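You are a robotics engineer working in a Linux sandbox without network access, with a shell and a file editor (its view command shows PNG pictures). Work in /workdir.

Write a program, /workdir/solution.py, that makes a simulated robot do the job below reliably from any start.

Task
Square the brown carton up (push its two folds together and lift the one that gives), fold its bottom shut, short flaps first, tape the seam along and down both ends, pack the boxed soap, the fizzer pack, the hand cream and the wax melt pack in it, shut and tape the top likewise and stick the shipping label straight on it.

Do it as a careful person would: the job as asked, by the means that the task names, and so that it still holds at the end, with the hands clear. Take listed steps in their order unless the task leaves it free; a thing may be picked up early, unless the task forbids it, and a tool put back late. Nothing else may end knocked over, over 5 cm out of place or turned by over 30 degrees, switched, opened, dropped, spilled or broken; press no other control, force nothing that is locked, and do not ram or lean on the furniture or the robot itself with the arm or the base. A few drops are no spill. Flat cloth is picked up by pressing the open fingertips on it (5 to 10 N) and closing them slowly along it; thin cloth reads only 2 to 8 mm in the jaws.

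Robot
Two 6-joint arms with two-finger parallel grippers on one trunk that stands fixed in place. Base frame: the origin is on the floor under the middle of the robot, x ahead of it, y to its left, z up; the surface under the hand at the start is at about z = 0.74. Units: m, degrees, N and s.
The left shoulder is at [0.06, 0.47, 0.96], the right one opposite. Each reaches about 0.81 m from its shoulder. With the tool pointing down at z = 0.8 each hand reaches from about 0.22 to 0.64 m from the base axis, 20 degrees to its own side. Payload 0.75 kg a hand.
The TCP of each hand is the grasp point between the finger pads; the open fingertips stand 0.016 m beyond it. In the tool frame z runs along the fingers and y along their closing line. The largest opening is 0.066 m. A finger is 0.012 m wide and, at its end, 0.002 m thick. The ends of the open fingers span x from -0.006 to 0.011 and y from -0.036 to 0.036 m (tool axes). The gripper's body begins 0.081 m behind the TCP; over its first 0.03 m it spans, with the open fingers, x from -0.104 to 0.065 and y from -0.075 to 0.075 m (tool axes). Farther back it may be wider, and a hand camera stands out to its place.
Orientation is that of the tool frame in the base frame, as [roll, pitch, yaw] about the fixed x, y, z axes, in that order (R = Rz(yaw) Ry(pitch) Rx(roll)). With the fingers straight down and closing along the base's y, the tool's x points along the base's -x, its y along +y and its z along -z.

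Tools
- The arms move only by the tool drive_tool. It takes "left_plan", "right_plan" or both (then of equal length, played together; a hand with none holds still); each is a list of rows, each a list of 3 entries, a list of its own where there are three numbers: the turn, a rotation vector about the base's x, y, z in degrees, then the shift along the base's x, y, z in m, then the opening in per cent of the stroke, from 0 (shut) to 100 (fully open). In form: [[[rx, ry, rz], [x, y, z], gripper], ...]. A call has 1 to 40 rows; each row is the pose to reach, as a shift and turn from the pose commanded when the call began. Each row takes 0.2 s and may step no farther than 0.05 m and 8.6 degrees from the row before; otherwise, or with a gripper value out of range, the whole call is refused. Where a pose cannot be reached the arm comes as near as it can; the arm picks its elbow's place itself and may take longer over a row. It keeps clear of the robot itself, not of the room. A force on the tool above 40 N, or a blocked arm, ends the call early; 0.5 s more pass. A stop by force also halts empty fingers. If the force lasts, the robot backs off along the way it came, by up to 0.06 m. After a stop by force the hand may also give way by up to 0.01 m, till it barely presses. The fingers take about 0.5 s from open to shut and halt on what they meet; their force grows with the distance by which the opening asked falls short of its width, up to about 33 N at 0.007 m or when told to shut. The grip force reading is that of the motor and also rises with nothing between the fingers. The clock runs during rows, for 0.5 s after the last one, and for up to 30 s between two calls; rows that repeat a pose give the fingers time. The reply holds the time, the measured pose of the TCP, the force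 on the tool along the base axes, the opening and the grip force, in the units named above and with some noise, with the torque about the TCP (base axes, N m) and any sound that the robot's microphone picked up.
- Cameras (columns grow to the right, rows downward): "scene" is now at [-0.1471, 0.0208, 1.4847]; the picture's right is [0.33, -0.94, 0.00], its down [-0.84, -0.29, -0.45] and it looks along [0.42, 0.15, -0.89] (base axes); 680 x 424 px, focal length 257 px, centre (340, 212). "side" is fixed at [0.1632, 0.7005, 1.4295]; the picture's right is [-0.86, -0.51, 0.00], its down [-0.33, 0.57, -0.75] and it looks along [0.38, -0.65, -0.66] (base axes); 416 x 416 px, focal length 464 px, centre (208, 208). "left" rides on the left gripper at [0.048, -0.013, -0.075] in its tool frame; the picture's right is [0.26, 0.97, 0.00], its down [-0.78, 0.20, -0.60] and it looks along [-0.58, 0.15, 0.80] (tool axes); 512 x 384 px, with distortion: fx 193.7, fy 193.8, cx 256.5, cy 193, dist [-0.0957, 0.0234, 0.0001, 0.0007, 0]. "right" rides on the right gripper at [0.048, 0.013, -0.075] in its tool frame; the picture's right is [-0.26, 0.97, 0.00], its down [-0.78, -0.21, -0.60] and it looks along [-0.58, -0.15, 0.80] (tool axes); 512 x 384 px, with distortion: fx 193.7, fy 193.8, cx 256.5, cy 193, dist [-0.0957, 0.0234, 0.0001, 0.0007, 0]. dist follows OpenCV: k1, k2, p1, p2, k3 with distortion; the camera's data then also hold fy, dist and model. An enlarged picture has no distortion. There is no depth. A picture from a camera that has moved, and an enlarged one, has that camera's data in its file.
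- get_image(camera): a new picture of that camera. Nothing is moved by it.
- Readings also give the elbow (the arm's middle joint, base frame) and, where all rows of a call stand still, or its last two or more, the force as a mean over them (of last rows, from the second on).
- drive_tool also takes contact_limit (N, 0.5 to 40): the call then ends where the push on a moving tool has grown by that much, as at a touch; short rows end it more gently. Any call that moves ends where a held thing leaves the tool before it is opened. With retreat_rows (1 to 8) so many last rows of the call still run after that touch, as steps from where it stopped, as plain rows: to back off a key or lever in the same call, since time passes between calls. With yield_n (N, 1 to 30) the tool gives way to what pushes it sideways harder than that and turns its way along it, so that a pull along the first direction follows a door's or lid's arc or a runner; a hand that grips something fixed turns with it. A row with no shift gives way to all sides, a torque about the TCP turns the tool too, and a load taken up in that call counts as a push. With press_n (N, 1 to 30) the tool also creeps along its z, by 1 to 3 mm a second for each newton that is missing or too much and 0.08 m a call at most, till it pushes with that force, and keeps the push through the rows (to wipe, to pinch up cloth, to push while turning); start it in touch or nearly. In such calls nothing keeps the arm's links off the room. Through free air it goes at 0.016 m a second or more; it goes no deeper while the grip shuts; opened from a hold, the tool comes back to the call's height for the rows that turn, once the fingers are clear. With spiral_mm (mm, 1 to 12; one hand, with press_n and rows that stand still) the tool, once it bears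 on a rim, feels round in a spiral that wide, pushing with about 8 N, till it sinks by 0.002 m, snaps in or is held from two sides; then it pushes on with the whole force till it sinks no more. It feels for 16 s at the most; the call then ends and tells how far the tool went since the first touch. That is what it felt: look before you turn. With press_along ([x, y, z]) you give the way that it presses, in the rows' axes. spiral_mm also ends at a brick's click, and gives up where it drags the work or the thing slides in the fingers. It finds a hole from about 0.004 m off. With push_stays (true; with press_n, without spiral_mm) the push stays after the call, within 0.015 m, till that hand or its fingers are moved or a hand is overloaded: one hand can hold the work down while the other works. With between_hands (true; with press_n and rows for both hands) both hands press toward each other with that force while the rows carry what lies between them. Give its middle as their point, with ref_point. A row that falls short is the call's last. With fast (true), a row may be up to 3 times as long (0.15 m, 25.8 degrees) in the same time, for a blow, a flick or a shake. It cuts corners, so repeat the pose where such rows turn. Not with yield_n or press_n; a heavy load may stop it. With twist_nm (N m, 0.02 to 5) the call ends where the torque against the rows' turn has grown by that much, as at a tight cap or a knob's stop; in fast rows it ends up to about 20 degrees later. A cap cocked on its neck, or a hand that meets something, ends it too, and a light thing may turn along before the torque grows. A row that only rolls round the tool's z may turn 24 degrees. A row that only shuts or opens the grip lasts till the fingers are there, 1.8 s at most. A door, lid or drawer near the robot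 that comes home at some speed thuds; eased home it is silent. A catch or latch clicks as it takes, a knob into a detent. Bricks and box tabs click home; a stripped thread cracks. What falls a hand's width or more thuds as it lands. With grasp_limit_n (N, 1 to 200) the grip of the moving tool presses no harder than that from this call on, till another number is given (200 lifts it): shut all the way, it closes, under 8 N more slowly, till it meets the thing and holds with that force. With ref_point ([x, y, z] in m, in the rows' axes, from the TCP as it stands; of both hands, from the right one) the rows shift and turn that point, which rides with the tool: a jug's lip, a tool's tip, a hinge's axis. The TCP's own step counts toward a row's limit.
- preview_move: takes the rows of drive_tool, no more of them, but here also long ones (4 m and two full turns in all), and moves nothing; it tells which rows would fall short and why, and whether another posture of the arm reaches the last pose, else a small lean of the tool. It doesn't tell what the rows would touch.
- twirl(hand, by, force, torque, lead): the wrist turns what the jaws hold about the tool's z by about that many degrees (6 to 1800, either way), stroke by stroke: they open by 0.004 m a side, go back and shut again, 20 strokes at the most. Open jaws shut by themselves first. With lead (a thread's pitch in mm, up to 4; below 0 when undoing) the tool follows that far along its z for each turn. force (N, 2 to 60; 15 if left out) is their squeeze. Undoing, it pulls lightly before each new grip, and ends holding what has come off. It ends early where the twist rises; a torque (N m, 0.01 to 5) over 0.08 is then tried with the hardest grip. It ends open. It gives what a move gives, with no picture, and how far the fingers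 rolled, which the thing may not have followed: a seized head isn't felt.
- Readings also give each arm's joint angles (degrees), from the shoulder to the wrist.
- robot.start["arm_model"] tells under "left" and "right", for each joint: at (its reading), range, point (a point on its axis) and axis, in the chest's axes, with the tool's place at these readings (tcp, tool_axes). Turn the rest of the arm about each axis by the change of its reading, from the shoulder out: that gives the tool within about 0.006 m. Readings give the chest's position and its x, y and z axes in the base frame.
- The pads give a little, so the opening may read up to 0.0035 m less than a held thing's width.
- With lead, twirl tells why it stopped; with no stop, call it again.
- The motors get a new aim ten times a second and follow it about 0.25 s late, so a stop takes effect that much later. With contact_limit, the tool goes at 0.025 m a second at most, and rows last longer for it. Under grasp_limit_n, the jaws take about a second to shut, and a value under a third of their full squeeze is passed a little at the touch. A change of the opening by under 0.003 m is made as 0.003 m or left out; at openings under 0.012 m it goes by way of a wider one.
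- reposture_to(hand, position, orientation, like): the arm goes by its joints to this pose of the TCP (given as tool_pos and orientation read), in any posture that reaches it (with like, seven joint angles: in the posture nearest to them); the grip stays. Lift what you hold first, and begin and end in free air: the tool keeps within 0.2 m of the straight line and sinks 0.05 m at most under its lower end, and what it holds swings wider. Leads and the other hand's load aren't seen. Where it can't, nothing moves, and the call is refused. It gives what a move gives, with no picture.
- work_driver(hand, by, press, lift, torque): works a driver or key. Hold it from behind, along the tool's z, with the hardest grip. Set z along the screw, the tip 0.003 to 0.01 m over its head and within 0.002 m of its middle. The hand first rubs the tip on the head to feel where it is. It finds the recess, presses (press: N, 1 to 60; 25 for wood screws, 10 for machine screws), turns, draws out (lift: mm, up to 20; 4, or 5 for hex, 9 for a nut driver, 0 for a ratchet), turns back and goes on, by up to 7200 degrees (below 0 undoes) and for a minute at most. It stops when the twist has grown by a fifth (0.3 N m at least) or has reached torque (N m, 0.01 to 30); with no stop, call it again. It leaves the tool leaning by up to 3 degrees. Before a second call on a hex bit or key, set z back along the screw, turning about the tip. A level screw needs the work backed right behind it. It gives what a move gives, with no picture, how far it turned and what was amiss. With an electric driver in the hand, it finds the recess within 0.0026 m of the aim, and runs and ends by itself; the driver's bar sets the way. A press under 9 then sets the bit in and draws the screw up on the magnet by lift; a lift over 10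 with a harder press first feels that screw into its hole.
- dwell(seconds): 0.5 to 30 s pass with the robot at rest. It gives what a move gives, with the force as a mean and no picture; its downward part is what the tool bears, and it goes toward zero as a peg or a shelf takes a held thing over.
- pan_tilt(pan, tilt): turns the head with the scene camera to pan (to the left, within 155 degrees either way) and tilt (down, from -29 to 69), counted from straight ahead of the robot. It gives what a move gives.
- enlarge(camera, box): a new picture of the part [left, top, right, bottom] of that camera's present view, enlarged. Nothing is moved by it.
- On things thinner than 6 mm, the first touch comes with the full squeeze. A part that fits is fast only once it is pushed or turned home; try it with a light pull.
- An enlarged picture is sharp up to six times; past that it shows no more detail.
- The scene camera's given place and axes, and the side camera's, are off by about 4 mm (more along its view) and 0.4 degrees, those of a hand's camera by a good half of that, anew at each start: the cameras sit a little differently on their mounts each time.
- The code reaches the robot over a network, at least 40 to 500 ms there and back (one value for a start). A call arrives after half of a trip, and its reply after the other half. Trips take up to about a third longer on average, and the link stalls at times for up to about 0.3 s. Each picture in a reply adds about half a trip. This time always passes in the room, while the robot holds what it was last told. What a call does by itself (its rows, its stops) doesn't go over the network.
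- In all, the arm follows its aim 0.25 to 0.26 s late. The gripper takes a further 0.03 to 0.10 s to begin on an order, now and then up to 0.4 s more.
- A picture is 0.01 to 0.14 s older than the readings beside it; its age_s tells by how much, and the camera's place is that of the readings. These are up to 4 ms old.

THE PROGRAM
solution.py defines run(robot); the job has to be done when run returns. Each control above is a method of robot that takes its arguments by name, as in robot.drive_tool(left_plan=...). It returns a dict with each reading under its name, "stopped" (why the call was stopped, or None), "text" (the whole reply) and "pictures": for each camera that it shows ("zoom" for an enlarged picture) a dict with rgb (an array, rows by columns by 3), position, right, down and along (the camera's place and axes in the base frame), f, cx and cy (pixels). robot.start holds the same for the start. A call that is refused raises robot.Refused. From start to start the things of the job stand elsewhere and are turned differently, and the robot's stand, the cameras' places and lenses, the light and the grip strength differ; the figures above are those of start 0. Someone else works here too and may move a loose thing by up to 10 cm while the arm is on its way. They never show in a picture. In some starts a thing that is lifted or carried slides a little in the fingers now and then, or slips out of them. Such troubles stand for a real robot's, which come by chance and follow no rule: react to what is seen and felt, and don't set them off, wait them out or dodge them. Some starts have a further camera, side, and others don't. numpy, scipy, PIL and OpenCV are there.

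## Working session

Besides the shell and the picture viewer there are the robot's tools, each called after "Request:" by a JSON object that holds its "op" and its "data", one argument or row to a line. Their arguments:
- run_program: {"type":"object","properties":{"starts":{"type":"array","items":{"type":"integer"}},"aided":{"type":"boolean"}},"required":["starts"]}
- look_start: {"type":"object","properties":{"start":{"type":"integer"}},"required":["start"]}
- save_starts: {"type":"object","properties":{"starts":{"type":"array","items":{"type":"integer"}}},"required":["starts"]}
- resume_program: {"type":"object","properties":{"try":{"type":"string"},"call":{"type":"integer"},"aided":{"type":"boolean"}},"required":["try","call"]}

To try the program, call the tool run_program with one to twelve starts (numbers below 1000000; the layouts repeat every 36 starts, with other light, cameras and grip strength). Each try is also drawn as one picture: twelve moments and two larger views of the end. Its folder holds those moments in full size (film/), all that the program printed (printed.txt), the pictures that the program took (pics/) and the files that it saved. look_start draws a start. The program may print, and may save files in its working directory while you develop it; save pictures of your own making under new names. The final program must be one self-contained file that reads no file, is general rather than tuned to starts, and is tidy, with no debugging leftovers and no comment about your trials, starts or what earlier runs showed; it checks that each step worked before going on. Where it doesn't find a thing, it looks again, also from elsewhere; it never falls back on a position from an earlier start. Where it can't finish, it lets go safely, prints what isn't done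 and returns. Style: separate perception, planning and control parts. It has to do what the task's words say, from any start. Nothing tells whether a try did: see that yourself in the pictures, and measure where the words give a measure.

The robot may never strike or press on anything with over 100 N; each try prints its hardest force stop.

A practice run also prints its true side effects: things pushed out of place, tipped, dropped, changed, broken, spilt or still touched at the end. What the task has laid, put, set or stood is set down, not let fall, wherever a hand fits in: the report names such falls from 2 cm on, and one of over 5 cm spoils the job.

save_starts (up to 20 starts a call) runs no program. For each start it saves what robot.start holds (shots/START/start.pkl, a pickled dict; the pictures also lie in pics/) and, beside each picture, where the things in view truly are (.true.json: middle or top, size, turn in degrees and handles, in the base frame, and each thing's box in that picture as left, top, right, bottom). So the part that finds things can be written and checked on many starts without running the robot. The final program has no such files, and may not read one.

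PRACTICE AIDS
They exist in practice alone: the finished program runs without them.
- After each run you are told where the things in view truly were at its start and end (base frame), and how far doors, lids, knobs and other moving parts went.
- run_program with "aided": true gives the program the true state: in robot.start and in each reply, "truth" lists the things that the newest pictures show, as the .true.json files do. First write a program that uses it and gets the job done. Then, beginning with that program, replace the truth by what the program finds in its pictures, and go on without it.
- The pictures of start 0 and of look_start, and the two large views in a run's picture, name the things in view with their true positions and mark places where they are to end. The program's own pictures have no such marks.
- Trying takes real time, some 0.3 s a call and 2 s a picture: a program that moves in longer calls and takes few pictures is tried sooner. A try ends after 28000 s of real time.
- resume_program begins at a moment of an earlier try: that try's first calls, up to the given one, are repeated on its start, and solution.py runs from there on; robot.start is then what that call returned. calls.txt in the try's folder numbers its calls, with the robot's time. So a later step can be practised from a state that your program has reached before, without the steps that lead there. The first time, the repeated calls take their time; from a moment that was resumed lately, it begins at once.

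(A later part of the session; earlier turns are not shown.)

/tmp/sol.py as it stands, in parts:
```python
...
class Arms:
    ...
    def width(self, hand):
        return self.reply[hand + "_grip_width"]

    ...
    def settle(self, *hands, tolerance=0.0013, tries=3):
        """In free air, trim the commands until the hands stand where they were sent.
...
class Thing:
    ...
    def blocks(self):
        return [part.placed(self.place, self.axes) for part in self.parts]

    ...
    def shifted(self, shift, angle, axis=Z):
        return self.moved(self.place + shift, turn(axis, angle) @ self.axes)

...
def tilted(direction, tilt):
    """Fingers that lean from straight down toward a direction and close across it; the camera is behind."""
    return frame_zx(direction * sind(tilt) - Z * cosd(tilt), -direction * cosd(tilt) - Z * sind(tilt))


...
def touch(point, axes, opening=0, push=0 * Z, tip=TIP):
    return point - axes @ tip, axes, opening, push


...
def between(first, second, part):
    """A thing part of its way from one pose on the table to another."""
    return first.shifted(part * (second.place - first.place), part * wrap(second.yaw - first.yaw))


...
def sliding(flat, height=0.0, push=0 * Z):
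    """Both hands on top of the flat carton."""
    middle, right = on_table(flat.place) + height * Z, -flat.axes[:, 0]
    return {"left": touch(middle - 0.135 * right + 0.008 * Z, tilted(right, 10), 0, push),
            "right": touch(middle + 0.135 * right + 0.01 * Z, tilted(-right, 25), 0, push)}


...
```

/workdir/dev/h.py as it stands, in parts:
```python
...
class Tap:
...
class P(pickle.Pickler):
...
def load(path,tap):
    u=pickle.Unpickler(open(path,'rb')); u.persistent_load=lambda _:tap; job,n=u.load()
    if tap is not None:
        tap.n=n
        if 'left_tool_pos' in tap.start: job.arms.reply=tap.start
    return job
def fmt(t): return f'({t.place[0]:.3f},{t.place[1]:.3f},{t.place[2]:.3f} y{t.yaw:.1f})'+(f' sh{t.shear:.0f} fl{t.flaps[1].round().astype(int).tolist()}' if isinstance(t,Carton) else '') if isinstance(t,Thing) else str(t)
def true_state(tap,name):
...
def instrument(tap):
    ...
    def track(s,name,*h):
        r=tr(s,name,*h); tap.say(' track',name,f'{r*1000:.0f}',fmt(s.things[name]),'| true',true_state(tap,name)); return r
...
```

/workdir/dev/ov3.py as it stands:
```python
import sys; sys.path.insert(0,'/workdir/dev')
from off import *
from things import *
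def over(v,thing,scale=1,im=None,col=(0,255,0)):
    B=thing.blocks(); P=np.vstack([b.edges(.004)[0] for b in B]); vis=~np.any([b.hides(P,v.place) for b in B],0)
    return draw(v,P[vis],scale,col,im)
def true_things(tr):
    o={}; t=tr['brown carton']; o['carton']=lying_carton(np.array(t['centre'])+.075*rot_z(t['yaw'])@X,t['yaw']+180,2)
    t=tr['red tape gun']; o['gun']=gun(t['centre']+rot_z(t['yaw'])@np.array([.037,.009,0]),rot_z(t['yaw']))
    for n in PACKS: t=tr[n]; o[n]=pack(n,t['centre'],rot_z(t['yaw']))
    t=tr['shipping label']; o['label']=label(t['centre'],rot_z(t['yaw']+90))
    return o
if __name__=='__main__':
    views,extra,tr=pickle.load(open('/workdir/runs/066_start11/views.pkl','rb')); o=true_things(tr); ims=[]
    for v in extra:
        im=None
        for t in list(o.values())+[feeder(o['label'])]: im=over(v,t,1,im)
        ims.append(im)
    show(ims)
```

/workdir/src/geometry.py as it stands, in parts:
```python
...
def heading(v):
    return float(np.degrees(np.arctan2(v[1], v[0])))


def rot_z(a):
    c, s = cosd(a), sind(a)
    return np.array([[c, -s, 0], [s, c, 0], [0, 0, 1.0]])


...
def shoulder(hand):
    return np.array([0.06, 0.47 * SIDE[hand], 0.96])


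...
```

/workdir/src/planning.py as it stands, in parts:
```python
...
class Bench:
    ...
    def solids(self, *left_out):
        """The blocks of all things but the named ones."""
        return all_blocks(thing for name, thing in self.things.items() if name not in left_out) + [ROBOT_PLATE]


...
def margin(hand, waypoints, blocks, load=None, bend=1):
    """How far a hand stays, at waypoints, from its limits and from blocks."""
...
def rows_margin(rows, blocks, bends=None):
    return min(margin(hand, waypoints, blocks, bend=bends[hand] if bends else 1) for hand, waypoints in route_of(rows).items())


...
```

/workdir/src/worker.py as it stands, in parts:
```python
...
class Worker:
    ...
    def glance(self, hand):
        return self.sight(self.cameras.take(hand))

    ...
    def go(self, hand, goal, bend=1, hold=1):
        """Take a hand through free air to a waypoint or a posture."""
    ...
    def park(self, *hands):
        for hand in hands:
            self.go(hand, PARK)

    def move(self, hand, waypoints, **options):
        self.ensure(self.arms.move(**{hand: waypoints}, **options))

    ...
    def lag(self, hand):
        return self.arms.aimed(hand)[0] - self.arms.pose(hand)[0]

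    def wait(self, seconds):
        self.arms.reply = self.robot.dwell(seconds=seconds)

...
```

```bash
cd /workdir && dev/p <<'E'
j=load('runs/080_start0/s1.pkl',None)
from planning import *
fl=j.things['carton']; b=j.bench.solids('carton')
print(rows_margin([sliding(fl)],b), [ (n,round(margin('right',[sliding(fl)['right']],t.blocks())*1000)) for n,t in j.things.items()])
E
ls runs/080_start0/film; dev/l 080_start1 50 310 | cut -c1-140 | head -90
```

```text
-0.012471171673641722 [('carton', -2), ('gun', 23), ('label', 0), ('boxed soap', 23), ('fizzer pack', 23), ('hand cream', 23), ('wax melt pack', 23), ('board', 23), ('feeder', -12), ('unknown', 23)]
00_0s.png
01_13s.png
02_37s.png
03_57s.png
04_82s.png
05_101s.png
06_118s.png
07_140s.png
08_172s.png
09_205s.png
10_248s.png
11_279s.png
[50] seek wax melt pack (0.442,0.306,0.761 y16.9) | true [0.446 0.305 0.761] y-163.0 t0
[51] == 1 square the carton up
[51] plan square the carton up 0 (0.330,0.095,0.746 y90.0) sh2 fl[0, 0, 0, 0]
[55] track carton 1 (0.400,0.045,0.746 y76.1) sh2 fl[0, 0, 0, 0] | true [0.422, 0.118, 0.742] y-104.0 t0 lew=2
[56] drive_tool ['stopped in row 14 (right hand): the force on the tool passed its limit at 40 N (the readings are from after the stop); the
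[56] TROUBLE Traceback (most recent call last):
[63] seek carton (0.387,0.058,0.747 y81.0) sh3 fl[0, 0, 0, 0] | true [0.403, 0.132, 0.742] y-99.0 t0
[63] plan square the carton up 0 (0.330,0.095,0.746 y90.0) sh2 fl[0, 0, 0, 0]
[67] track carton 0 (0.387,0.058,0.747 y81.0) sh3 fl[0, 0, 0, 0] | true [0.403, 0.132, 0.742] y-99.0 t0 lew=2
[71] seek carton (0.345,0.082,0.746 y89.4) sh2 fl[0, 0, 0, 0] | true [0.349, 0.157, 0.742] y-91.0 t0 lew=2
[75] track carton 0 (0.346,0.082,0.746 y89.4) sh2 fl[0, 0, 0, 0] | true [0.349, 0.157, 0.742] y-91.0 t0 lew=2
[79] seek carton (0.329,0.091,0.746 y88.7) sh2 fl[0, 0, 0, 0] | true [0.337, 0.165, 0.742] y-91.0 t0 lew=2
[84] track carton 4 (0.333,0.091,0.746 y88.7) sh2 fl[0, 0, 0, 0] | true [0.337, 0.165, 0.742] y-91.0 t0 lew=2
[96] floors {'left': (0.0022448480907176203), 'right': (0.00022492011483721524)}
[105] seek carton (0.336,0.156,0.817 y88.0) sh80 fl[0, 0, 0, 0] | true [0.34, 0.163, 0.743] y-92.0 t0 lew=82 riw=82
[115] seek carton (0.334,0.093,0.818 y88.2) sh85 fl[0, 0, 0, 0] | true [0.338, 0.089, 0.742] y-92.0 t0 lew=89 riw=89
[115] == 2 stand it bottom up
[120] seek gun (0.666,-0.079,0.769 y-102.8) | true 
[120] track gun 235 (0.666,-0.079,0.769 y-102.8) | true 
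[121] track boxed soap 15 (0.525,0.420,0.763 y13.1) | true [0.528 0.418 0.763] y-167.0 t0
[122] track fizzer pack 18 (0.424,0.396,0.767 y13.7) | true [0.426 0.394 0.767] y-167.0 t0
[123] track hand cream 14 (0.541,0.339,0.764 y13.1) | true [0.544 0.338 0.764] y-167.0 t0
[124] track wax melt pack 18 (0.439,0.317,0.761 y13.5) | true [0.442 0.316 0.761] y-167.0 t0
[124] plan stand the carton up 13 (0.335,0.060,0.866 y45.0) sh90 fl[0, 0, 0, 0]
[128] track carton 3 (0.336,0.092,0.818 y87.9) sh85 fl[0, 0, 0, 0] | true [0.338, 0.089, 0.742] y-92.0 t0 frbf=1 lew=89 riw=89
[134] pinch 0.0027
[136] pinch 0.0023
[139] seek carton (0.332,0.059,0.866 y45.3) sh94 fl[0, 0, 0, 0] | true [0.281, 0.115, 0.866] y-135.0 t90 babf=-1 frbf=1 lew=88 riw=88
[139] == 3 fold the bottom shut
[145] track carton 1 (0.332,0.058,0.866 y45.7) sh94 fl[0, 0, 0, 0] | true [0.281, 0.115, 0.866] y-135.0 t90 babf=-1 frbf=1 lew=88 riw=88
[155] seek carton (0.332,0.059,0.866 y44.3) sh90 fl[88, 84, 0, 0] | true [0.281, 0.116, 0.866] y-135.0 t90 babf=-1 frbf=1 lebf=88 lew=88 rib
[160] track carton 3 (0.331,0.061,0.866 y45.1) sh90 fl[88, 84, 0, 0] | true [0.281, 0.116, 0.866] y-135.0 t90 babf=-1 frbf=1 lebf=88 lew=88 
[170] seek carton (0.331,0.057,0.866 y45.2) sh90 fl[97, 97, 0, 0] | true [0.281, 0.116, 0.866] y-135.0 t90 babf=-1 frbf=1 lebf=97 lew=87 rib
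[175] track carton 3 (0.329,0.057,0.866 y46.0) sh90 fl[97, 97, 0, 0] | true [0.281, 0.116, 0.866] y-135.0 t90 babf=-1 frbf=1 frtf=1 lebf=97 
[180] lag [([ 0. , 0.002, -0.001]), ([-0.006, 0.004, -0.003])]
[181] lag [([ 0.001, 0.002, -0.003]), ([-0.004, 0.005, -0.002])]
[184] seek carton (0.338,0.059,0.866 y45.4) sh90 fl[90, 90, 60, 81] | true [0.285, 0.112, 0.866] y-135.0 t90 babf=53 batf=1 frbf=53 lebf=92 
[184] == 4 tape the bottom
[187] track boxed soap 0 (0.525,0.420,0.763 y13.1) | true [0.528 0.418 0.763] y-167.0 t0
[188] track fizzer pack 0 (0.424,0.396,0.767 y13.7) | true [0.426 0.394 0.767] y-167.0 t0
[189] track hand cream 0 (0.541,0.339,0.764 y13.1) | true [0.544 0.338 0.764] y-167.0 t0
[190] track wax melt pack 0 (0.439,0.317,0.761 y13.5) | true [0.442 0.316 0.761] y-167.0 t0
[191] track gun 0 (0.666,-0.079,0.769 y-102.8) | true 
[192] plan take the tape gun 13 
[195] track gun 0 (0.667,-0.079,0.769 y-102.8) | true [ 0.668 -0.079 0.769] y-103.0 t0
[201] plan take the tape gun 11 
[204] track gun 15 (0.581,-0.005,0.769 y-99.1) | true [ 0.582 -0.005 0.769] y-149.0 t0
[206] track gun 17 (0.581,-0.004,0.769 y-90.9) | true [ 0.582 -0.005 0.769] y-149.0 t0
[208] track gun 11 (0.581,-0.004,0.769 y-85.4) | true [ 0.582 -0.005 0.769] y-149.0 t0
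[214] plan take the tape gun 10 
[217] track gun 1 (0.565,0.017,0.769 y-107.7) | true [0.567 0.017 0.769] y-167.0 t0
[229] track gun 19 (0.548,0.020,0.769 y-110.9) | true [0.549 0.02 0.769] y-167.0 t0
[230] plan take the tape gun 7 
[234] track gun 2 (0.548,0.020,0.769 y-110.4) | true [0.549 0.02 0.769] y-167.0 t0
[240] TROUBLE Traceback (most recent call last):
[248] track boxed soap 0 (0.525,0.420,0.763 y13.1) | true [0.528 0.418 0.763] y-167.0 t0
[249] track fizzer pack 0 (0.424,0.396,0.767 y13.7) | true [0.426 0.394 0.767] y-167.0 t0
[250] track hand cream 0 (0.541,0.339,0.764 y13.1) | true [0.544 0.338 0.764] y-167.0 t0
[251] track wax melt pack 0 (0.439,0.317,0.761 y13.5) | true [0.442 0.316 0.761] y-167.0 t0
[252] track gun 4 (0.527,0.006,0.769 y-100.9) | true 
[257] track gun 18 (0.528,0.005,0.769 y-109.4) | true [0.529 0.007 0.769] y-165.0 t0
[262] track gun 6 (0.528,0.006,0.769 y-112.3) | true [0.529 0.007 0.769] y-165.0 t0
[264] gun width 0.0 tilt 30
[264] TROUBLE Traceback (most recent call last):
[272] track boxed soap 0 (0.525,0.420,0.763 y13.1) | true [0.528 0.418 0.763] y-167.0 t0
[273] track fizzer pack 0 (0.424,0.396,0.767 y13.7) | true [0.426 0.394 0.767] y-167.0 t0
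[274] track hand cream 0 (0.541,0.339,0.764 y13.1) | true [0.544 0.338 0.764] y-167.0 t0
[275] track wax melt pack 1 (0.438,0.316,0.761 y13.5) | true [0.442 0.316 0.761] y-167.0 t0
[276] track gun 8 (0.527,0.006,0.769 y-108.3) | true 
[281] track gun 4 (0.527,0.006,0.769 y-110.4) | true [0.529 0.007 0.769] y-165.0 t0
[283] gun width 0.0 tilt 30
[283] TROUBLE Traceback (most recent call last):
[291] track boxed soap 0 (0.525,0.420,0.763 y13.1) | true [0.528 0.418 0.763] y-167.0 t0
[292] track fizzer pack 0 (0.424,0.396,0.767 y13.7) | true [0.426 0.394 0.767] y-167.0 t0
[293] track hand cream 0 (0.541,0.339,0.764 y13.1) | true [0.544 0.338 0.764] y-167.0 t0
[294] track wax melt pack 1 (0.439,0.317,0.761 y13.5) | true [0.442 0.316 0.761] y-167.0 t0
[295] track gun 7 (0.527,0.005,0.769 y-107.0) | true 
[299] track gun 9 (0.528,0.006,0.769 y-111.2) | true [0.529 0.007 0.769] y-165.0 t0
[301] gun width 0.0 tilt 30
[301] TROUBLE Traceback (most recent call last):
[307] FAILED
```

```bash
cd /workdir && W=250 dev/t 080_start1 192 226; ls runs/080_start1/sg | sort -n | tr '\n' ' ' | cut -c1-600; cat dev/v.py | head -40; python dev/v.py 080_start1 45 194 195 198 199
```

```text
[192] L p[354.1,586.6,1098.6] lag[-9.6,16.1,-4.1] push[0,0,0] F[2,1,1] w0 | [0.285, 0.112, 0.866] y-135.0 t90
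[193] R p[635.7,-97.9,854.5] lag[0.5,-0.1,-1.2] push[0,0,0] F[-5,-4,1] w56 | [0.285, 0.112, 0.866] y-135.0 t90 babf=53 batf=1 lebf=92 lew=87
[196] R p[545.2,-31.3,812.5] lag[1.3,3.8,0.9] push[-3,2,-12] F[5,-1,10] w57 | [0.285, 0.112, 0.866] y-135.0 t90 babf=53 batf=1 lebf=92 lew=87 ribf=91
[197] R p[514.9,-4.6,812.5] lag[2.8,4.4,0.9] push[-3,2,-12] F[7,2,11] w57 | [0.285, 0.112, 0.866] y-135.0 t90 babf=53 batf=1 lebf=92 lew=87 ribf=91
[198] R p[514.8,-3.7,856.7] lag[1.6,-0.4,1.7] push[0,0,0] F[3,3,-2] w56 | [0.285, 0.112, 0.866] y-135.0 t90 babf=53 batf=1 frbf=53 lebf=92 lew=87 ribf=91
[201] R p[348.7,-588.0,1098.1] lag[-4.2,-14.6,-3.6] push[0,0,0] F[4,-2,2] w56 | [0.285, 0.112, 0.866] y-135.0 t90
[202] R p[553.4,-28.5,854.5] lag[1.6,1.0,-1.1] push[0,0,0] F[-6,-5,2] w56 | [0.285, 0.112, 0.866] y-135.0 t90 babf=53 batf=1 lebf=92 lew=87 ribf=91
[209] R p[523.2,-13.7,809.4] lag[2.9,3.9,4.0] push[-3,2,-12] F[6,1,10] w57 | [0.285, 0.112, 0.866] y-135.0 t90 babf=53 batf=1 lebf=92 lew=87 ribf=91
[210] R p[522.8,-10.7,808.6] lag[-3.4,10.5,4.8] push[-3,2,-12] F[6,-1,10] w57 | [0.285, 0.112, 0.866] y-135.0 t90 babf=53 batf=1 lebf=92 lew=87 ribf=91
[211] R p[513.8,-5.2,855.6] lag[2.6,1.1,2.8] push[0,0,0] F[0,1,-3] w56 | [0.281, 0.113, 0.866] y-133.0 t90 babf=53 batf=1 frbf=53 lebf=92 lew=87 ribf=91
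[214] R p[346.2,-587.2,1098.5] lag[-1.7,-15.4,-4.0] push[0,0,0] F[3,-1,1] w56 | [0.281, 0.113, 0.866] y-133.0 t90
[215] R p[539.7,-7.2,856.2] lag[0.4,0.4,-2.8] push[0,0,0] F[-4,-5,1] w56 | [0.281, 0.113, 0.866] y-133.0 t90 babf=53 batf=1 frbf=53 lebf=92 lew=87 ribf=91
[218] R p[520.3,-8.6,811.9] lag[2.0,3.9,1.5] push[-4,0,-12] F[4,-1,12] w56 | [0.271, 0.115, 0.866] y-130.0 t90 babf=53 batf=1 lebf=92 lew=87 ribf=91
[219] R p[520.5,-7.6,812.2] lag[-2.1,7.4,1.2] push[-4,0,-12] F[6,1,11] w57 | [0.271, 0.115, 0.866] y-129.0 t90 babf=53 batf=1 lebf=92 lew=87 ribf=91
[220] R p[515.8,-6.5,855.4] lag[0.6,2.4,3.0] push[0,0,0] F[1,0,-4] w56 | [0.269, 0.115, 0.866] y-129.0 t90 babf=53 batf=1 frbf=53 lebf=92 lew=87 ribf=91
[223] R p[345.0,-587.2,1096.8] lag[-0.5,-15.4,-2.3] push[0,0,0] F[4,-1,1] w56 | [0.269, 0.115, 0.866] y-129.0 t90
[224] L p[542.1,101.9,822.9] lag[-3.2,6.6,-5.9] push[0,0,0] F[-6,3,1] w50 | [0.269, 0.115, 0.866] y-129.0 t90 babf=53 batf=1 frbf=53 lebf=92 lew=87
[225] L p[542.9,106.2,819.5] lag[-4.0,2.4,-2.5] push[0,0,0] F[-1,1,1] w50 | [0.269, 0.115, 0.866] y-129.0 t90 babf=53 batf=1 lebf=92 lew=87
[226] L p[539.8,107.6,823.0] lag[-0.9,0.9,-6.0] push[0,0,0] F[-7,3,2] w50 | [0.269, 0.115, 0.866] y-129.0 t90 babf=53 batf=1 frbf=53 lebf=92 lew=87
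44.pkl 45.pkl 46.pkl 47.pkl 48.pkl 49.pkl 50.pkl 51.pkl 55.pkl 63.pkl 67.pkl 71.pkl 75.pkl 79.pkl 84.pkl 105.pkl 115.pkl 116.pkl 117.pkl 118.pkl 120.pkl 121.pkl 122.pkl 123.pkl 124.pkl 128.pkl 139.pkl 145.pkl 153.pkl 154.pkl 155.pkl 160.pkl 168.pkl 169.pkl 170.pkl 175.pkl 184.pkl 186.pkl 187.pkl 188.pkl 189.pkl 190.pkl 191.pkl 194.pkl 195.pkl 199.pkl 200.pkl 203.pkl 204.pkl 205.pkl 206.pkl 207.pkl 208.pkl 212.pkl 213.pkl 216.pkl 217.pkl 221.pkl 222.pkl 228.pkl 229.pkl 233.pkl 234.pkl 238.pkl 239.pkl 247.pkl 248.pkl 249.pkl 250.pkl 251.pkl 252.pkl 256.pkl 257.pkl 261.pkl 262.pkl 271.pkl 272.pkl
"""v.py run n [n..]: the sights of these calls with the things as believed at the next sight (overlay); sg(run,n) loads one"""
import sys,glob; sys.path.insert(0,'/workdir/dev')
from h import *
from off import draw,show
def folder(run): return glob.glob(f'/workdir/runs/{int(run):03d}_*')[0] if str(run).isdigit() else f'/workdir/runs/{run}'
def sg(run,n):
    v,cast,screens,things,held,poses,truth,fresh=pickle.load(open(f'{folder(run)}/sg/{n}.pkl','rb')); v.rgb=cv2.imdecode(v.rgb,1)
    cast=np.r_[cast,4.8][:3]; s=Sight(v,cast,screens); s.things,s.held,s.poses,s.truth,s.fresh=things,held,poses,truth,fresh; return s
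def calls(run): return sorted(int(os.path.basename(f)[:-4]) for f in glob.glob(f'{folder(run)}/sg/*.pkl'))
def over(v,things,scale=1,im=None,col=(0,255,0)):
    B=all_blocks(things); P=np.vstack([b.edges(.005)[0] for b in B]); vis=~np.any([b.hides(P,v.place) for b in B],0)
    return draw(v,P[vis],scale,col,im)
def rest(s,*out): return all_blocks(t for n,t in s.things.items() if n not in out+('unknown',))
if __name__=='__main__':
    run=sys.argv[1]; ims=[]; C=calls(run)
    for a in sys.argv[2:]:
        n=int(a.rstrip('p')); s=sg(run,n); later=[c for c in C if c>n+2]; t=sg(run,later[0]) if later else s
        T=[x for k,x in t.things.items() if k not in('unknown','board','feeder')]+[x[1].moved(s.poses[h][0]+s.poses[h][1]@x[1].place,s.poses[h][1]@x[1].axes) for h,x in t.held.items() if x and s.held[h]]
        ims.append(draw(s.view,np.zeros((1,3))) if a.endswith('p') else over(s.view,T))
    show(ims)Traceback (most recent call last):
  File "/workdir/dev/v.py", line 17, in <module>
    n=int(a.rstrip('p')); s=sg(run,n); later=[c for c in C if c>n+2]; t=sg(run,later[0]) if later else s
                            ~~^^^^^^^
  File "/workdir/dev/v.py", line 7, in sg
    v,cast,screens,things,held,poses,truth,fresh=pickle.load(open(f'{folder(run)}/sg/{n}.pkl','rb')); v.rgb=cv2.imdecode(v.rgb,1)
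                                                             ~~~~^^^^^^^^^^^^^^^^^^^^^^^^^^^^^^^^^^
FileNotFoundError: [Errno 2] No such file or directory: '/workdir/runs/080_start1/sg/198.pkl'
```

View /tmp/a.png

```text
The path /tmp/a.png does not exist. Please provide a valid path.
```

```bash
cd /workdir && python dev/v.py 080_start1 45 194 195 199 200 222
```

```text
(no output)
```

View /tmp/a.png

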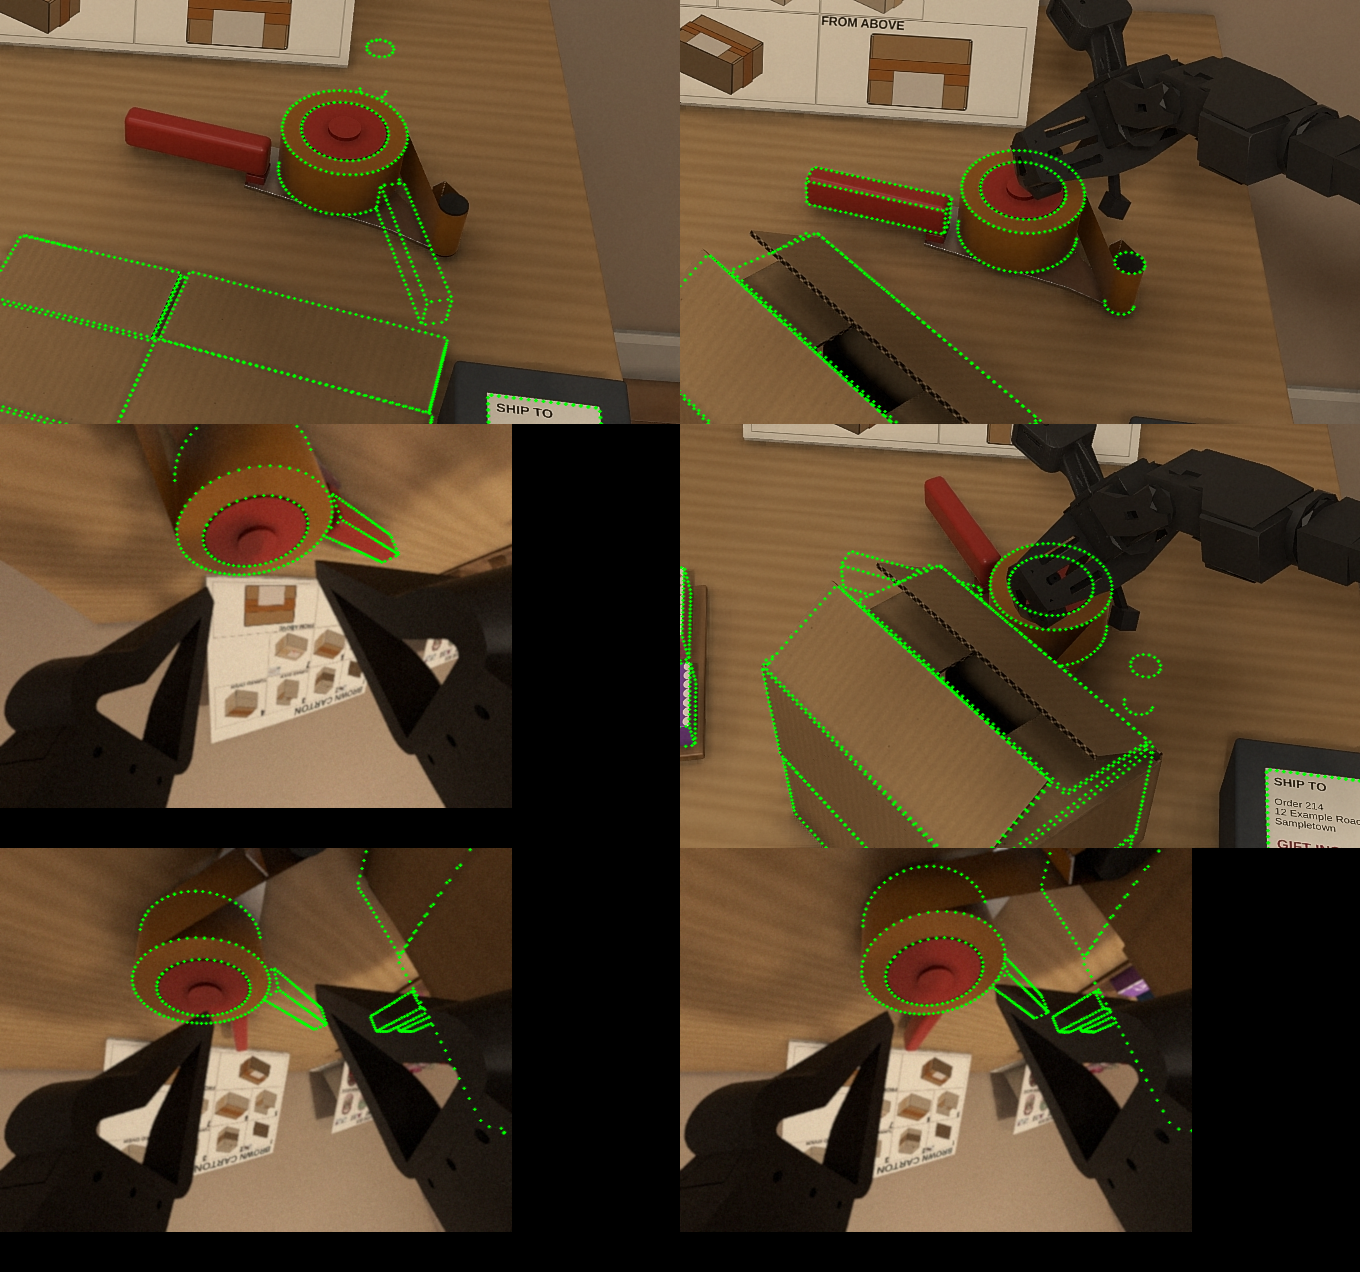

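```bash
cd /workdir && cat dev/t3.py | head -40; dev/p <<'E'
L=pickle.load(open('dev/lay23.pkl','rb'))
for k,T in (L.items() if isinstance(L,dict) else enumerate(L)):
    g=T['gun']; rear=g.at(np.array([-.175,HANDLE_Y,0])); 
    dl=lambda p:np.hypot(*(p-shoulder('left'))[:2]); dr=lambda p:np.hypot(*(p-shoulder('right'))[:2])
    print(k,g.place[:2].round(3),round(g.yaw),'R-roll %.3f L-roll %.3f L-rear %.3f'%(dr(g.place),dl(g.place),dl(rear)),'twist',round(heading(rear-shoulder('left'))-g.yaw),'| flat',T['carton'].place[:2].round(2),round(T['carton'].yaw),'label',T['label'].place[:2].round(2),'packs',np.mean([T[n].place[:2] for n in PACKS],0).round(2))
E
```

```text
import sys,time; sys.path.insert(0,'/workdir/dev')
from ov3 import *
from planning import *
L=pickle.load(open('/workdir/dev/lay23.pkl','rb'))
f=lambda t:f'({t.place[0]:.3f},{t.place[1]:.3f},{t.yaw:.0f})'
for k in [int(a) for a in sys.argv[1:]] or range(23):
    o=dict(L[k]); clutter=o.pop('clutter'); b=Bench(o,o.pop('edge')); t0=time.time(); s=f'{k:2} '
    flat,m=plan_opening(b); s+=f'open {f(flat)} {m*1000:.0f} '; o['carton']=tube_from(flat)
    W,m=plan_standing(b,False); s+=f'| W {f(W)} {m*1000:.0f} '; o['carton']=W
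    g,m=plan_gun(gun_options(b),W)
    if g: s+=f'| gun {f(o["gun"])}>{f(g[0])} t{g[1]} {m*1000:.0f} '; o['gun']=g[0]
    o['carton']=W.folded(90,90)
    l,m=plan_lying(b); s+=f'| L {f(l)} {m*1000:.0f} '; o['carton']=l
    W,m=plan_standing(b,True); s+=f'| W2 {f(W)} {m*1000:.0f} '; g,m=plan_gun(gun_options(b),W); s+=f'{f(g[0])} {m*1000:.0f}' if g else ''
    print(s,f'{time.time()-t0:.0f}s',flush=True)
0 [ 0.692 -0.052] -93 R-roll 0.758 L-roll 0.820 L-rear 0.706 twist 64 | flat [0.36 0.01] 85 label [ 0.32 -0.26] packs [0.52 0.3 ]
1 [ 0.668 -0.079] -103 R-roll 0.723 L-roll 0.820 L-rear 0.725 twist 72 | flat [0.4  0.05] 76 label [ 0.32 -0.21] packs [0.49 0.36]
2 [ 0.618 -0.047] -77 R-roll 0.700 L-roll 0.761 L-rear 0.606 twist 41 | flat [0.35 0.11] 93 label [ 0.37 -0.22] packs [0.65 0.37]
3 [ 0.599 -0.217] -90 R-roll 0.595 L-roll 0.873 L-rear 0.724 twist 45 | flat [ 0.35 -0.06] 90 label [ 0.33 -0.32] packs [0.61 0.26]
4 [ 0.597 -0.152] -93 R-roll 0.624 L-roll 0.822 L-rear 0.685 twist 52 | flat [0.34 0.03] 101 label [ 0.34 -0.27] packs [0.56 0.27]
5 [ 0.58  -0.208] -96 R-roll 0.582 L-roll 0.854 L-rear 0.716 twist 52 | flat [ 0.35 -0.06] 90 label [ 0.33 -0.32] packs [0.52 0.25]
6 [ 0.644 -0.107] -90 R-roll 0.688 L-roll 0.821 L-rear 0.687 twist 54 | flat [0.4  0.04] 90 label [ 0.38 -0.22] packs [0.49 0.34]
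7 [ 0.554 -0.082] -90 R-roll 0.628 L-roll 0.741 L-rear 0.601 twist 51 | flat [0.29 0.11] 111 label [ 0.36 -0.16] packs [0.51 0.38]
8 [ 0.644 -0.062] -90 R-roll 0.712 L-roll 0.790 L-rear 0.662 twist 57 | flat [0.4  0.09] 90 label [ 0.38 -0.18] packs [0.65 0.26]
9 [ 0.707 -0.038] -85 R-roll 0.778 L-roll 0.823 L-rear 0.693 twist 56 | flat [0.43 0.16] 101 label [ 0.42 -0.16] packs [0.71 0.32]
10 [ 0.669 -0.177] -90 R-roll 0.676 L-roll 0.889 L-rear 0.750 twist 51 | flat [ 0.41 -0.04] 95 label [ 0.4  -0.32] packs [0.62 0.23]
11 [ 0.638 -0.197] -102 R-roll 0.639 L-roll 0.883 L-rear 0.766 twist 62 | flat [0.42 0.  ] 96 label [ 0.36 -0.27] packs [0.62 0.22]
12 [ 0.678 -0.163] -75 R-roll 0.690 L-roll 0.885 L-rear 0.722 twist 34 | flat [0.42 0.01] 69 label [ 0.34 -0.29] packs [0.55 0.3 ]
13 [ 0.602 -0.022] -93 R-roll 0.703 L-roll 0.732 L-rear 0.613 twist 62 | flat [0.34 0.11] 95 label [ 0.41 -0.16] packs [0.55 0.41]
14 [ 0.601 -0.221] -87 R-roll 0.595 L-roll 0.878 L-rear 0.724 twist 41 | flat [ 0.35 -0.06] 90 label [ 0.33 -0.32] packs [0.59 0.24]
15 [ 0.599 -0.202] -90 R-roll 0.602 L-roll 0.861 L-rear 0.714 twist 46 | flat [ 0.34 -0.06] 90 label [ 0.33 -0.32] packs [0.6  0.23]
16 [ 0.594 -0.212] -90 R-roll 0.593 L-roll 0.866 L-rear 0.717 twist 45 | flat [ 0.35 -0.06] 90 label [ 0.33 -0.32] packs [0.56 0.27]
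17 [ 0.627 -0.107] -93 R-roll 0.673 L-roll 0.809 L-rear 0.681 twist 57 | flat [0.37 0.06] 103 label [ 0.44 -0.27] packs [0.55 0.29]
18 [ 0.597 -0.16 ] -90 R-roll 0.620 L-roll 0.828 L-rear 0.684 twist 48 | flat [ 0.35 -0.01] 90 label [ 0.33 -0.28] packs [0.62 0.2 ]
19 [ 0.566 -0.123] -102 R-roll 0.614 L-roll 0.780 L-rear 0.663 twist 63 | flat [ 0.33 -0.06] 106 label [ 0.36 -0.33] packs [0.43 0.27]
20 [ 0.625 -0.177] -72 R-roll 0.636 L-roll 0.859 L-rear 0.689 twist 27 | flat [ 0.36 -0.03] 100 label [ 0.36 -0.31] packs [0.56 0.23]
21 [ 0.609 -0.048] -105 R-roll 0.692 L-roll 0.755 L-rear 0.664 twist 74 | flat [0.36 0.13] 104 label [ 0.36 -0.19] packs [0.61 0.37]
22 [ 0.555 -0.205] -87 R-roll 0.561 L-roll 0.837 L-rear 0.680 twist 39 | flat [ 0.31 -0.09] 98 label [ 0.33 -0.33] packs [0.45 0.25]
```

```bash
cd /workdir && W=170 dev/l 080_start2 375 440; W=200 dev/t 080_start2 408 424 | cut -d'|' -f1
```

```text
[381] track gun 1 (0.626,-0.022,0.769 y-73.2) | true [ 0.615 -0.023 0.769] y-74.0 t0
[383] gun width 0.0219 tilt 45
[387] hold gun 7
[387] tcp in gun [-87.849 -26.5 -0.662] swivel 55.06292210730565
[391] track carton 0 (0.335,0.059,0.793 y47.5) sh90 fl[90, 90, 50, 61] | true [0.381, 0.003, 0.792] y-132.0 t90 babf=90 batf=50 frtf=44 lebf=90 letf=88 lew=92 ritf=88
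[394] seek carton (0.335,0.058,0.793 y47.5) sh90 fl[90, 90, 90, 90] | true [0.381, 0.003, 0.792] y-132.0 t90 babf=90 batf=90 frbf=90 frtf=90 lebf=90 letf=90 lew=92
[395] roller [-147. 1. -44.] F [-0.5 -1.4 -2.6]
[399] hold gun 5
[399] tcp in gun [-91.679 -26.5 -2.423] swivel 55.77167614062887
[400] drive_tool ['heard: rip, snap, rip, rip']
[400] roller [-106. -2. -10.] F [-3.9 -3.4 -7.4]
[401] roller [-104. 25. -10.] F [ -5. -13.8 -3.2]
[405] roller [ 81. 12. -10.] F [-7.6 1. -4.3]
[408] roller [134. 2. 6.] F [-6.7 0.7 -4. ]
[409] drive_tool ['heard: snap']
[409] roller [84. 4. 0.] F [ 3.7 -1. -4.5]
[410] roller [136. -0. 14.] F [-5.8 0.1 -4.1]
[411] roller [84. 4. -9.] F [ 2.4 -0.9 -3.2]
[412] roller [136. -2. 14.] F [-6.4 0.1 -3.4]
[413] roller [ 75. 4. -34.] F [ 1.6 -0.5 -0.5]
[414] roller [ 73. 3. -42.] F [ 6. -2. -4.6]
[415] roller [175. -0. 62.] F [-7.4 0.6 -6.1]
[419] drive_tool ['stopped in row 20 (left hand): the force on the tool passed its limit at 40 N (the readings are from after the stop); the commanded pose is ']
[419] TROUBLE Traceback (most recent call last):
[427] drive_tool ['stopped in row 4 (left hand): the force on the tool passed its limit at 42 N (the readings are from after the stop); the commanded pose is n']
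[435] drive_tool ['stopped in row 4 (left hand): the force on the tool passed its limit at 40 N (the readings are from after the stop); the commanded pose is n']
[436] FAILED
[408] L p[534.6,269.0,974.3] lag[2.5,6.4,4.7] push[0,0,-1] F[-7,1,-4] w22 
[409] L p[507.5,232.2,961.5] lag[12.5,24.6,8.8] push[-5,-5,-1] F[4,-1,-4] w22 
[410] L p[537.3,271.3,980.1] lag[1.9,6.3,2.9] push[0,0,0] F[-6,0,-4] w22 
[411] L p[507.2,232.1,953.0] lag[12.9,24.6,6.3] push[-5,-5,-1] F[2,-1,-3] w22 
[412] L p[537.9,270.4,981.3] lag[1.3,7.2,1.8] push[0,0,0] F[-6,0,-3] w22 
[413] L p[503.0,225.6,926.5] lag[17.0,31.1,2.8] push[-5,-6,-2] F[2,0,0] w22 
[414] L p[457.0,181.7,974.8] lag[15.1,22.7,3.1] push[-4,-4,0] F[6,-2,-5] w22 
[415] L p[519.3,252.3,1083.3] lag[2.8,6.7,1.6] push[0,0,0] F[-7,1,-6] w22 
[416] R p[294.8,16.5,914.6] lag[-0.3,-2.5,2.3] push[0,0,0] F[1,1,-3] w66 
[417] R p[344.4,-603.6,1096.8] lag[0.0,1.0,-2.4] push[0,0,0] F[3,-1,1] w66 
[418] L p[540.0,69.9,925.8] lag[5.2,7.1,1.2] push[0,0,0] F[-6,4,-4] w22 
[419] L p[584.5,37.6,862.9] lag[0.0,0.0,0.0] push[0,0,0] F[8,-5,3] w22 
[420] L p[585.4,36.4,872.8] lag[-0.9,1.2,-10.0] push[0,0,0] F[6,-4,-7] w22 
[421] R p[343.1,-603.4,1097.7] lag[0.5,-0.2,-1.2] push[0,0,0] F[1,0,-2] w66 
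[422] L p[586.9,35.2,959.1] lag[-2.4,2.4,-16.2] push[0,0,0] F[0,-1,-8] w22 
[423] R p[335.1,-600.1,1150.2] lag[0.5,0.1,-4.5] push[0,0,0] F[-2,2,-3] w66 
[424] R p[343.7,-603.1,1098.9] lag[0.8,0.4,-4.4] push[0,0,0] F[0,-1,2] w66 
```

```bash
cd /workdir && W=250 dev/t 080_start2 392 408 | sed 's/ y-.*//' ; W=170 dev/l 080_start2 170 235 | grep -E "roller|tcp|snap|tape|width"; ls runs/080_start2/film; python dev/v.py 080_start2 386 394 399
```

```text
[392] R p[384.1,110.1,862.5] lag[-2.0,0.0,4.4] push[0,0,-8] F[1,2,10] w65 | [0.381, 0.003, 0.792]
[393] R p[385.6,109.5,861.8] lag[-3.4,0.6,5.2] push[0,0,-16] F[-5,-8,20] w66 | [0.381, 0.003, 0.792]
[395] L p[212.4,-73.8,993.6] lag[1.8,-0.9,-6.2] push[0,0,0] F[0,-1,-3] w22 | [0.381, 0.003, 0.792]
[396] L p[218.4,-73.9,988.0] lag[-4.2,-0.8,-0.7] push[0,0,0] F[0,1,-1] w22 | [0.381, 0.003, 0.792]
[397] L p[218.2,-74.6,988.4] lag[-3.9,-0.1,-1.0] push[0,0,0] F[1,-2,0] w22 | [0.381, 0.003, 0.792]
[398] L p[217.5,-74.3,988.0] lag[-3.3,-0.4,-0.6] push[0,0,0] F[3,-1,0] w22 | [0.381, 0.003, 0.792]
[400] L p[238.9,-56.6,1029.8] lag[-10.5,-5.3,9.4] push[6,7,1] F[-4,-3,-7] w23 | [0.381, 0.003, 0.792]
[401] L p[237.9,-30.9,1031.3] lag[31.6,14.0,24.8] push[1,1,-11] F[-5,-14,-3] w23 | [0.38, 0.004, 0.792]
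[402] R p[442.4,-78.6,946.1] lag[-2.2,-0.1,2.8] push[0,0,0] F[5,4,0] w66 | [0.415, 0.033, 0.792]
[405] L p[471.9,207.9,992.3] lag[5.2,1.9,20.6] push[1,1,-9] F[-8,1,-4] w22 | [0.527, 0.139, 0.792]
[406] R p[295.0,16.2,897.5] lag[-0.4,-2.3,1.4] push[0,0,0] F[0,-4,1] w66 | [0.528, 0.14, 0.792]
[407] R p[290.2,1.8,832.6] lag[4.4,12.1,34.3] push[0,0,-16] F[0,0,2] w66 | [0.528, 0.14, 0.792]
[408] L p[534.6,269.0,974.3] lag[2.5,6.4,4.7] push[0,0,-1] F[-7,1,-4] w22 | [0.559, 0.17, 0.792]
[172] tcp in gun [-86.567 -26.5 -7.186] swivel 53.58470293745776
[173] roller [-103. -7. 1.] F [-6.3 2.8 -8.3]
[174] roller [-62. -2. 16.] F [ 0.9 -6.1 7.4]
[178] roller [90. 2. 3.] F [-6.9 1.2 -1.1]
[181] roller [142. -1. 8.] F [-10. 0.1 -5.1]
[182] roller [118. -0. -9.] F [ 8.9 4.2 -5.7]
[183] roller [118. -0. -42.] F [ 7.9 5.8 -0.6]
[184] drive_tool ['heard: snap']
[184] roller [116. -2. -44.] F [11.8 4.1 -2.7]
[185] roller [183. -0. 63.] F [-9.6 2. -9.5]
[196] tape [1. 1. 1.]
00_0s.png
01_38s.png
02_81s.png
03_126s.png
04_183s.png
05_267s.png
06_441s.png
07_627s.png
08_826s.png
09_971s.png
10_1144s.png
11_1328s.pngTraceback (most recent call last):
  File "/workdir/dev/v.py", line 17, in <module>
    n=int(a.rstrip('p')); s=sg(run,n); later=[c for c in C if c>n+2]; t=sg(run,later[0]) if later else s
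                            ~~^^^^^^^
  File "/workdir/dev/v.py", line 7, in sg
    v,cast,screens,things,held,poses,truth,fresh=pickle.load(open(f'{folder(run)}/sg/{n}.pkl','rb')); v.rgb=cv2.imdecode(v.rgb,1)
                                                             ~~~~^^^^^^^^^^^^^^^^^^^^^^^^^^^^^^^^^^
FileNotFoundError: [Errno 2] No such file or directory: '/workdir/runs/080_start2/sg/386.pkl'
```

View /tmp/a.png

```text
The path /tmp/a.png does not exist. Please provide a valid path.
```

```bash
cd /workdir && W=250 dev/t 080_start2 167 186 | sed 's/ t90.*//' ; dev/l 080_start2 | grep -v -E "track|seek|plan|roller|lag|tcp|heard: (rip|snap)" | cut -c1-130 | head -50
```

```text
[168] L p[203.0,-54.1,1064.8] lag[2.3,-0.6,1.9] push[0,0,0] F[1,-1,-3] w22 | [0.282, 0.116, 0.867] y-140.0
[169] L p[206.0,-54.5,1068.1] lag[-0.7,-0.1,-1.4] push[0,0,0] F[0,-4,-2] w22 | [0.282, 0.116, 0.867] y-140.0
[170] L p[207.1,-53.9,1067.6] lag[-1.7,-0.7,-0.9] push[0,0,0] F[0,2,-3] w22 | [0.282, 0.116, 0.867] y-140.0
[171] L p[205.5,-54.8,1066.0] lag[-0.1,0.2,0.6] push[0,0,0] F[1,0,-4] w22 | [0.282, 0.116, 0.867] y-140.0
[173] L p[241.1,-41.6,1109.5] lag[-15.8,-7.2,-2.2] push[7,6,1] F[-6,3,-8] w23 | [0.283, 0.117, 0.868] y-140.0
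[174] L p[274.1,-9.7,1125.2] lag[-2.0,0.1,-0.9] push[2,1,-11] F[1,-6,7] w22 | [0.281, 0.117, 0.866] y-140.0
[175] R p[434.5,-86.4,1024.1] lag[-4.4,-3.3,-2.0] push[0,0,0] F[4,3,0] w66 | [0.281, 0.117, 0.866] y-140.0
[178] L p[509.3,190.5,1073.1] lag[-4.8,-5.1,9.8] push[2,1,-9] F[-7,1,-1] w22 | [0.282, 0.115, 0.866] y-140.0
[179] R p[297.2,25.1,971.7] lag[0.6,-3.8,0.5] push[0,0,0] F[0,-4,-1] w66 | [0.282, 0.115, 0.866] y-140.0
[180] R p[292.4,23.2,935.8] lag[5.3,-1.9,4.4] push[0,0,-16] F[-5,-5,25] w66 | [0.279, 0.119, 0.866] y-140.0
[181] L p[573.3,242.2,1048.3] lag[-1.1,-0.1,1.7] push[0,0,-1] F[-10,0,-5] w22 | [0.279, 0.119, 0.866] y-140.0
[182] L p[555.6,225.7,1030.9] lag[-2.7,0.3,9.8] push[-5,-4,-1] F[9,4,-6] w23 | [0.279, 0.12, 0.866] y-140.0
[183] L p[555.1,227.0,997.8] lag[-2.1,-1.0,2.0] push[-6,-5,-2] F[8,6,-1] w23 | [0.279, 0.12, 0.866] y-140.0
[184] L p[506.5,187.1,1046.7] lag[-6.7,-5.7,0.1] push[-5,-4,0] F[12,4,-3] w23 | [0.279, 0.119, 0.866] y-140.0
[185] L p[556.0,228.8,1154.4] lag[0.5,0.2,-0.6] push[0,0,0] F[-10,2,-10] w23 | [0.279, 0.119, 0.866] y-140.0
[186] R p[295.8,25.4,989.7] lag[2.0,-4.1,0.5] push[0,0,0] F[0,0,-2] w66 | [0.281, 0.118, 0.866] y-140.0
[0] == 0 look round
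[51] == 1 square the carton up
[75] floors {'left': (0.0021987224280604067), 'right': (-0.00012432978418158583)}
[94] == 2 stand it bottom up
[104] pinch 0.0027
[106] pinch 0.0025
[109] == 3 fold the bottom shut
[146] == 4 tape the bottom
[155] gun width 0.0219 tilt 50
[159] hold gun 28
[172] hold gun 16
[196] tape [1. 1. 1.]
[196] == 5 lay the carton down
[213] == 6 stand it upright
[222] pinch 0.003
[224] pinch 0.0024
[227] == 7 spread the top flaps
[238] == 8 pack the four things
[245] pack width 0.051
[251] hold wax melt pack 3
[258] packed off [1.908 6.47 0. ]
[263] pack width 0.0436
[269] hold fizzer pack 45
[276] packed off [ 6.191 -1.773 0. ]
[282] pack width 0.0348
[288] hold hand cream 4
[295] packed off [-3.843 -7.075 0. ]
[301] pack width 0.0515
[306] hold boxed soap 6
[313] packed off [3.841 0.086 0. ]
[313] == 9 fold the top shut
[362] == 10 tape the top
[383] gun width 0.0219 tilt 45
[387] hold gun 7
[399] hold gun 5
[419] drive_tool ['stopped in row 20 (left hand): the force on the tool passed its limit at 40 N (the readings are from after the 
[419] TROUBLE Traceback (most recent call last):
[427] drive_tool ['stopped in row 4 (left hand): the force on the tool passed its limit at 42 N (the readings are from after the s
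[435] drive_tool ['stopped in row 4 (left hand): the force on the tool passed its limit at 40 N (the readings are from after the s
[436] FAILED
```

```bash
cd /workdir && grep SAVED runs/080_start1/dev.log runs/080_start2/dev.log | sed 's/runs.080_//; s/.dev.log//' | tr '\n' ' '; cat > solution.py <<'E'
import sys; sys.path.insert(0,'/workdir/dev')
from h import *
def run(robot):
    import job as J
    tap=Tap(robot); instrument(tap); j=load('/workdir/runs/080_start1/s4.pkl',tap); j.wait(.5)
    j.park('right','left'); j.track('gun'); g=j.things['gun']
    def knob(tool,h=0,push=0*Z,op=0,b=[None]):
        if b[0] is None: b[0]=heading(tool.place-shoulder('right'))-tool.yaw-8
        return touch(tool.at((0.0245+h)*Z),tilted(tool.axes@rot_z(b[0])@X,48),op,push,TIP_CORNER)
    j.go('right',knob(g,.03,op=75)); j.arms.settle('right'); j.track('gun','right'); g=j.things['gun']
    j.move('right',[knob(g,.008,op=75),knob(g,0,-4*Z,75)],step=.005,hold=2)
    j.move('right',[knob(g,0,-3*Z,0)],hold=5,grasp_limit_n=25)
    print('width',j.arms.width('right'),j.arms.reply['right_grip_force'],true_state(tap,'gun')); j.glance('right')
    goal=g.shifted(np.array([-.06,.05,0]),20)
    j.move('right',[knob(between(g,goal,t),0,-3*Z) for t in np.linspace(0,1,6)],step=.008,swing=3,hold=2)
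    j.glance('right'); print('width',j.arms.width('right'),fmt(goal),j.lag('right'),true_state(tap,'gun'))
    j.move('right',[knob(between(g,goal,t),0,-3*Z) for t in np.linspace(1,0,6)],step=.008,swing=3,hold=2)
    j.glance('right'); print('width',j.arms.width('right'),fmt(g),j.lag('right'),true_state(tap,'gun'))
E
```

```text
start1:[51] SAVED s1 start1:[115] SAVED s2 start1:[139] SAVED s3 start1:[184] SAVED s4 start1:[307] SAVED failed start2:[51] SAVED s1 start2:[94] SAVED s2 start2:[109] SAVED s3 start2:[146] SAVED s4 start2:[196] SAVED s5 start2:[213] SAVED s6 start2:[227] SAVED s7 start2:[238] SAVED s8 start2:[313] SAVED s9 start2:[362] SAVED s10 start2:[436] SAVED failed 
```

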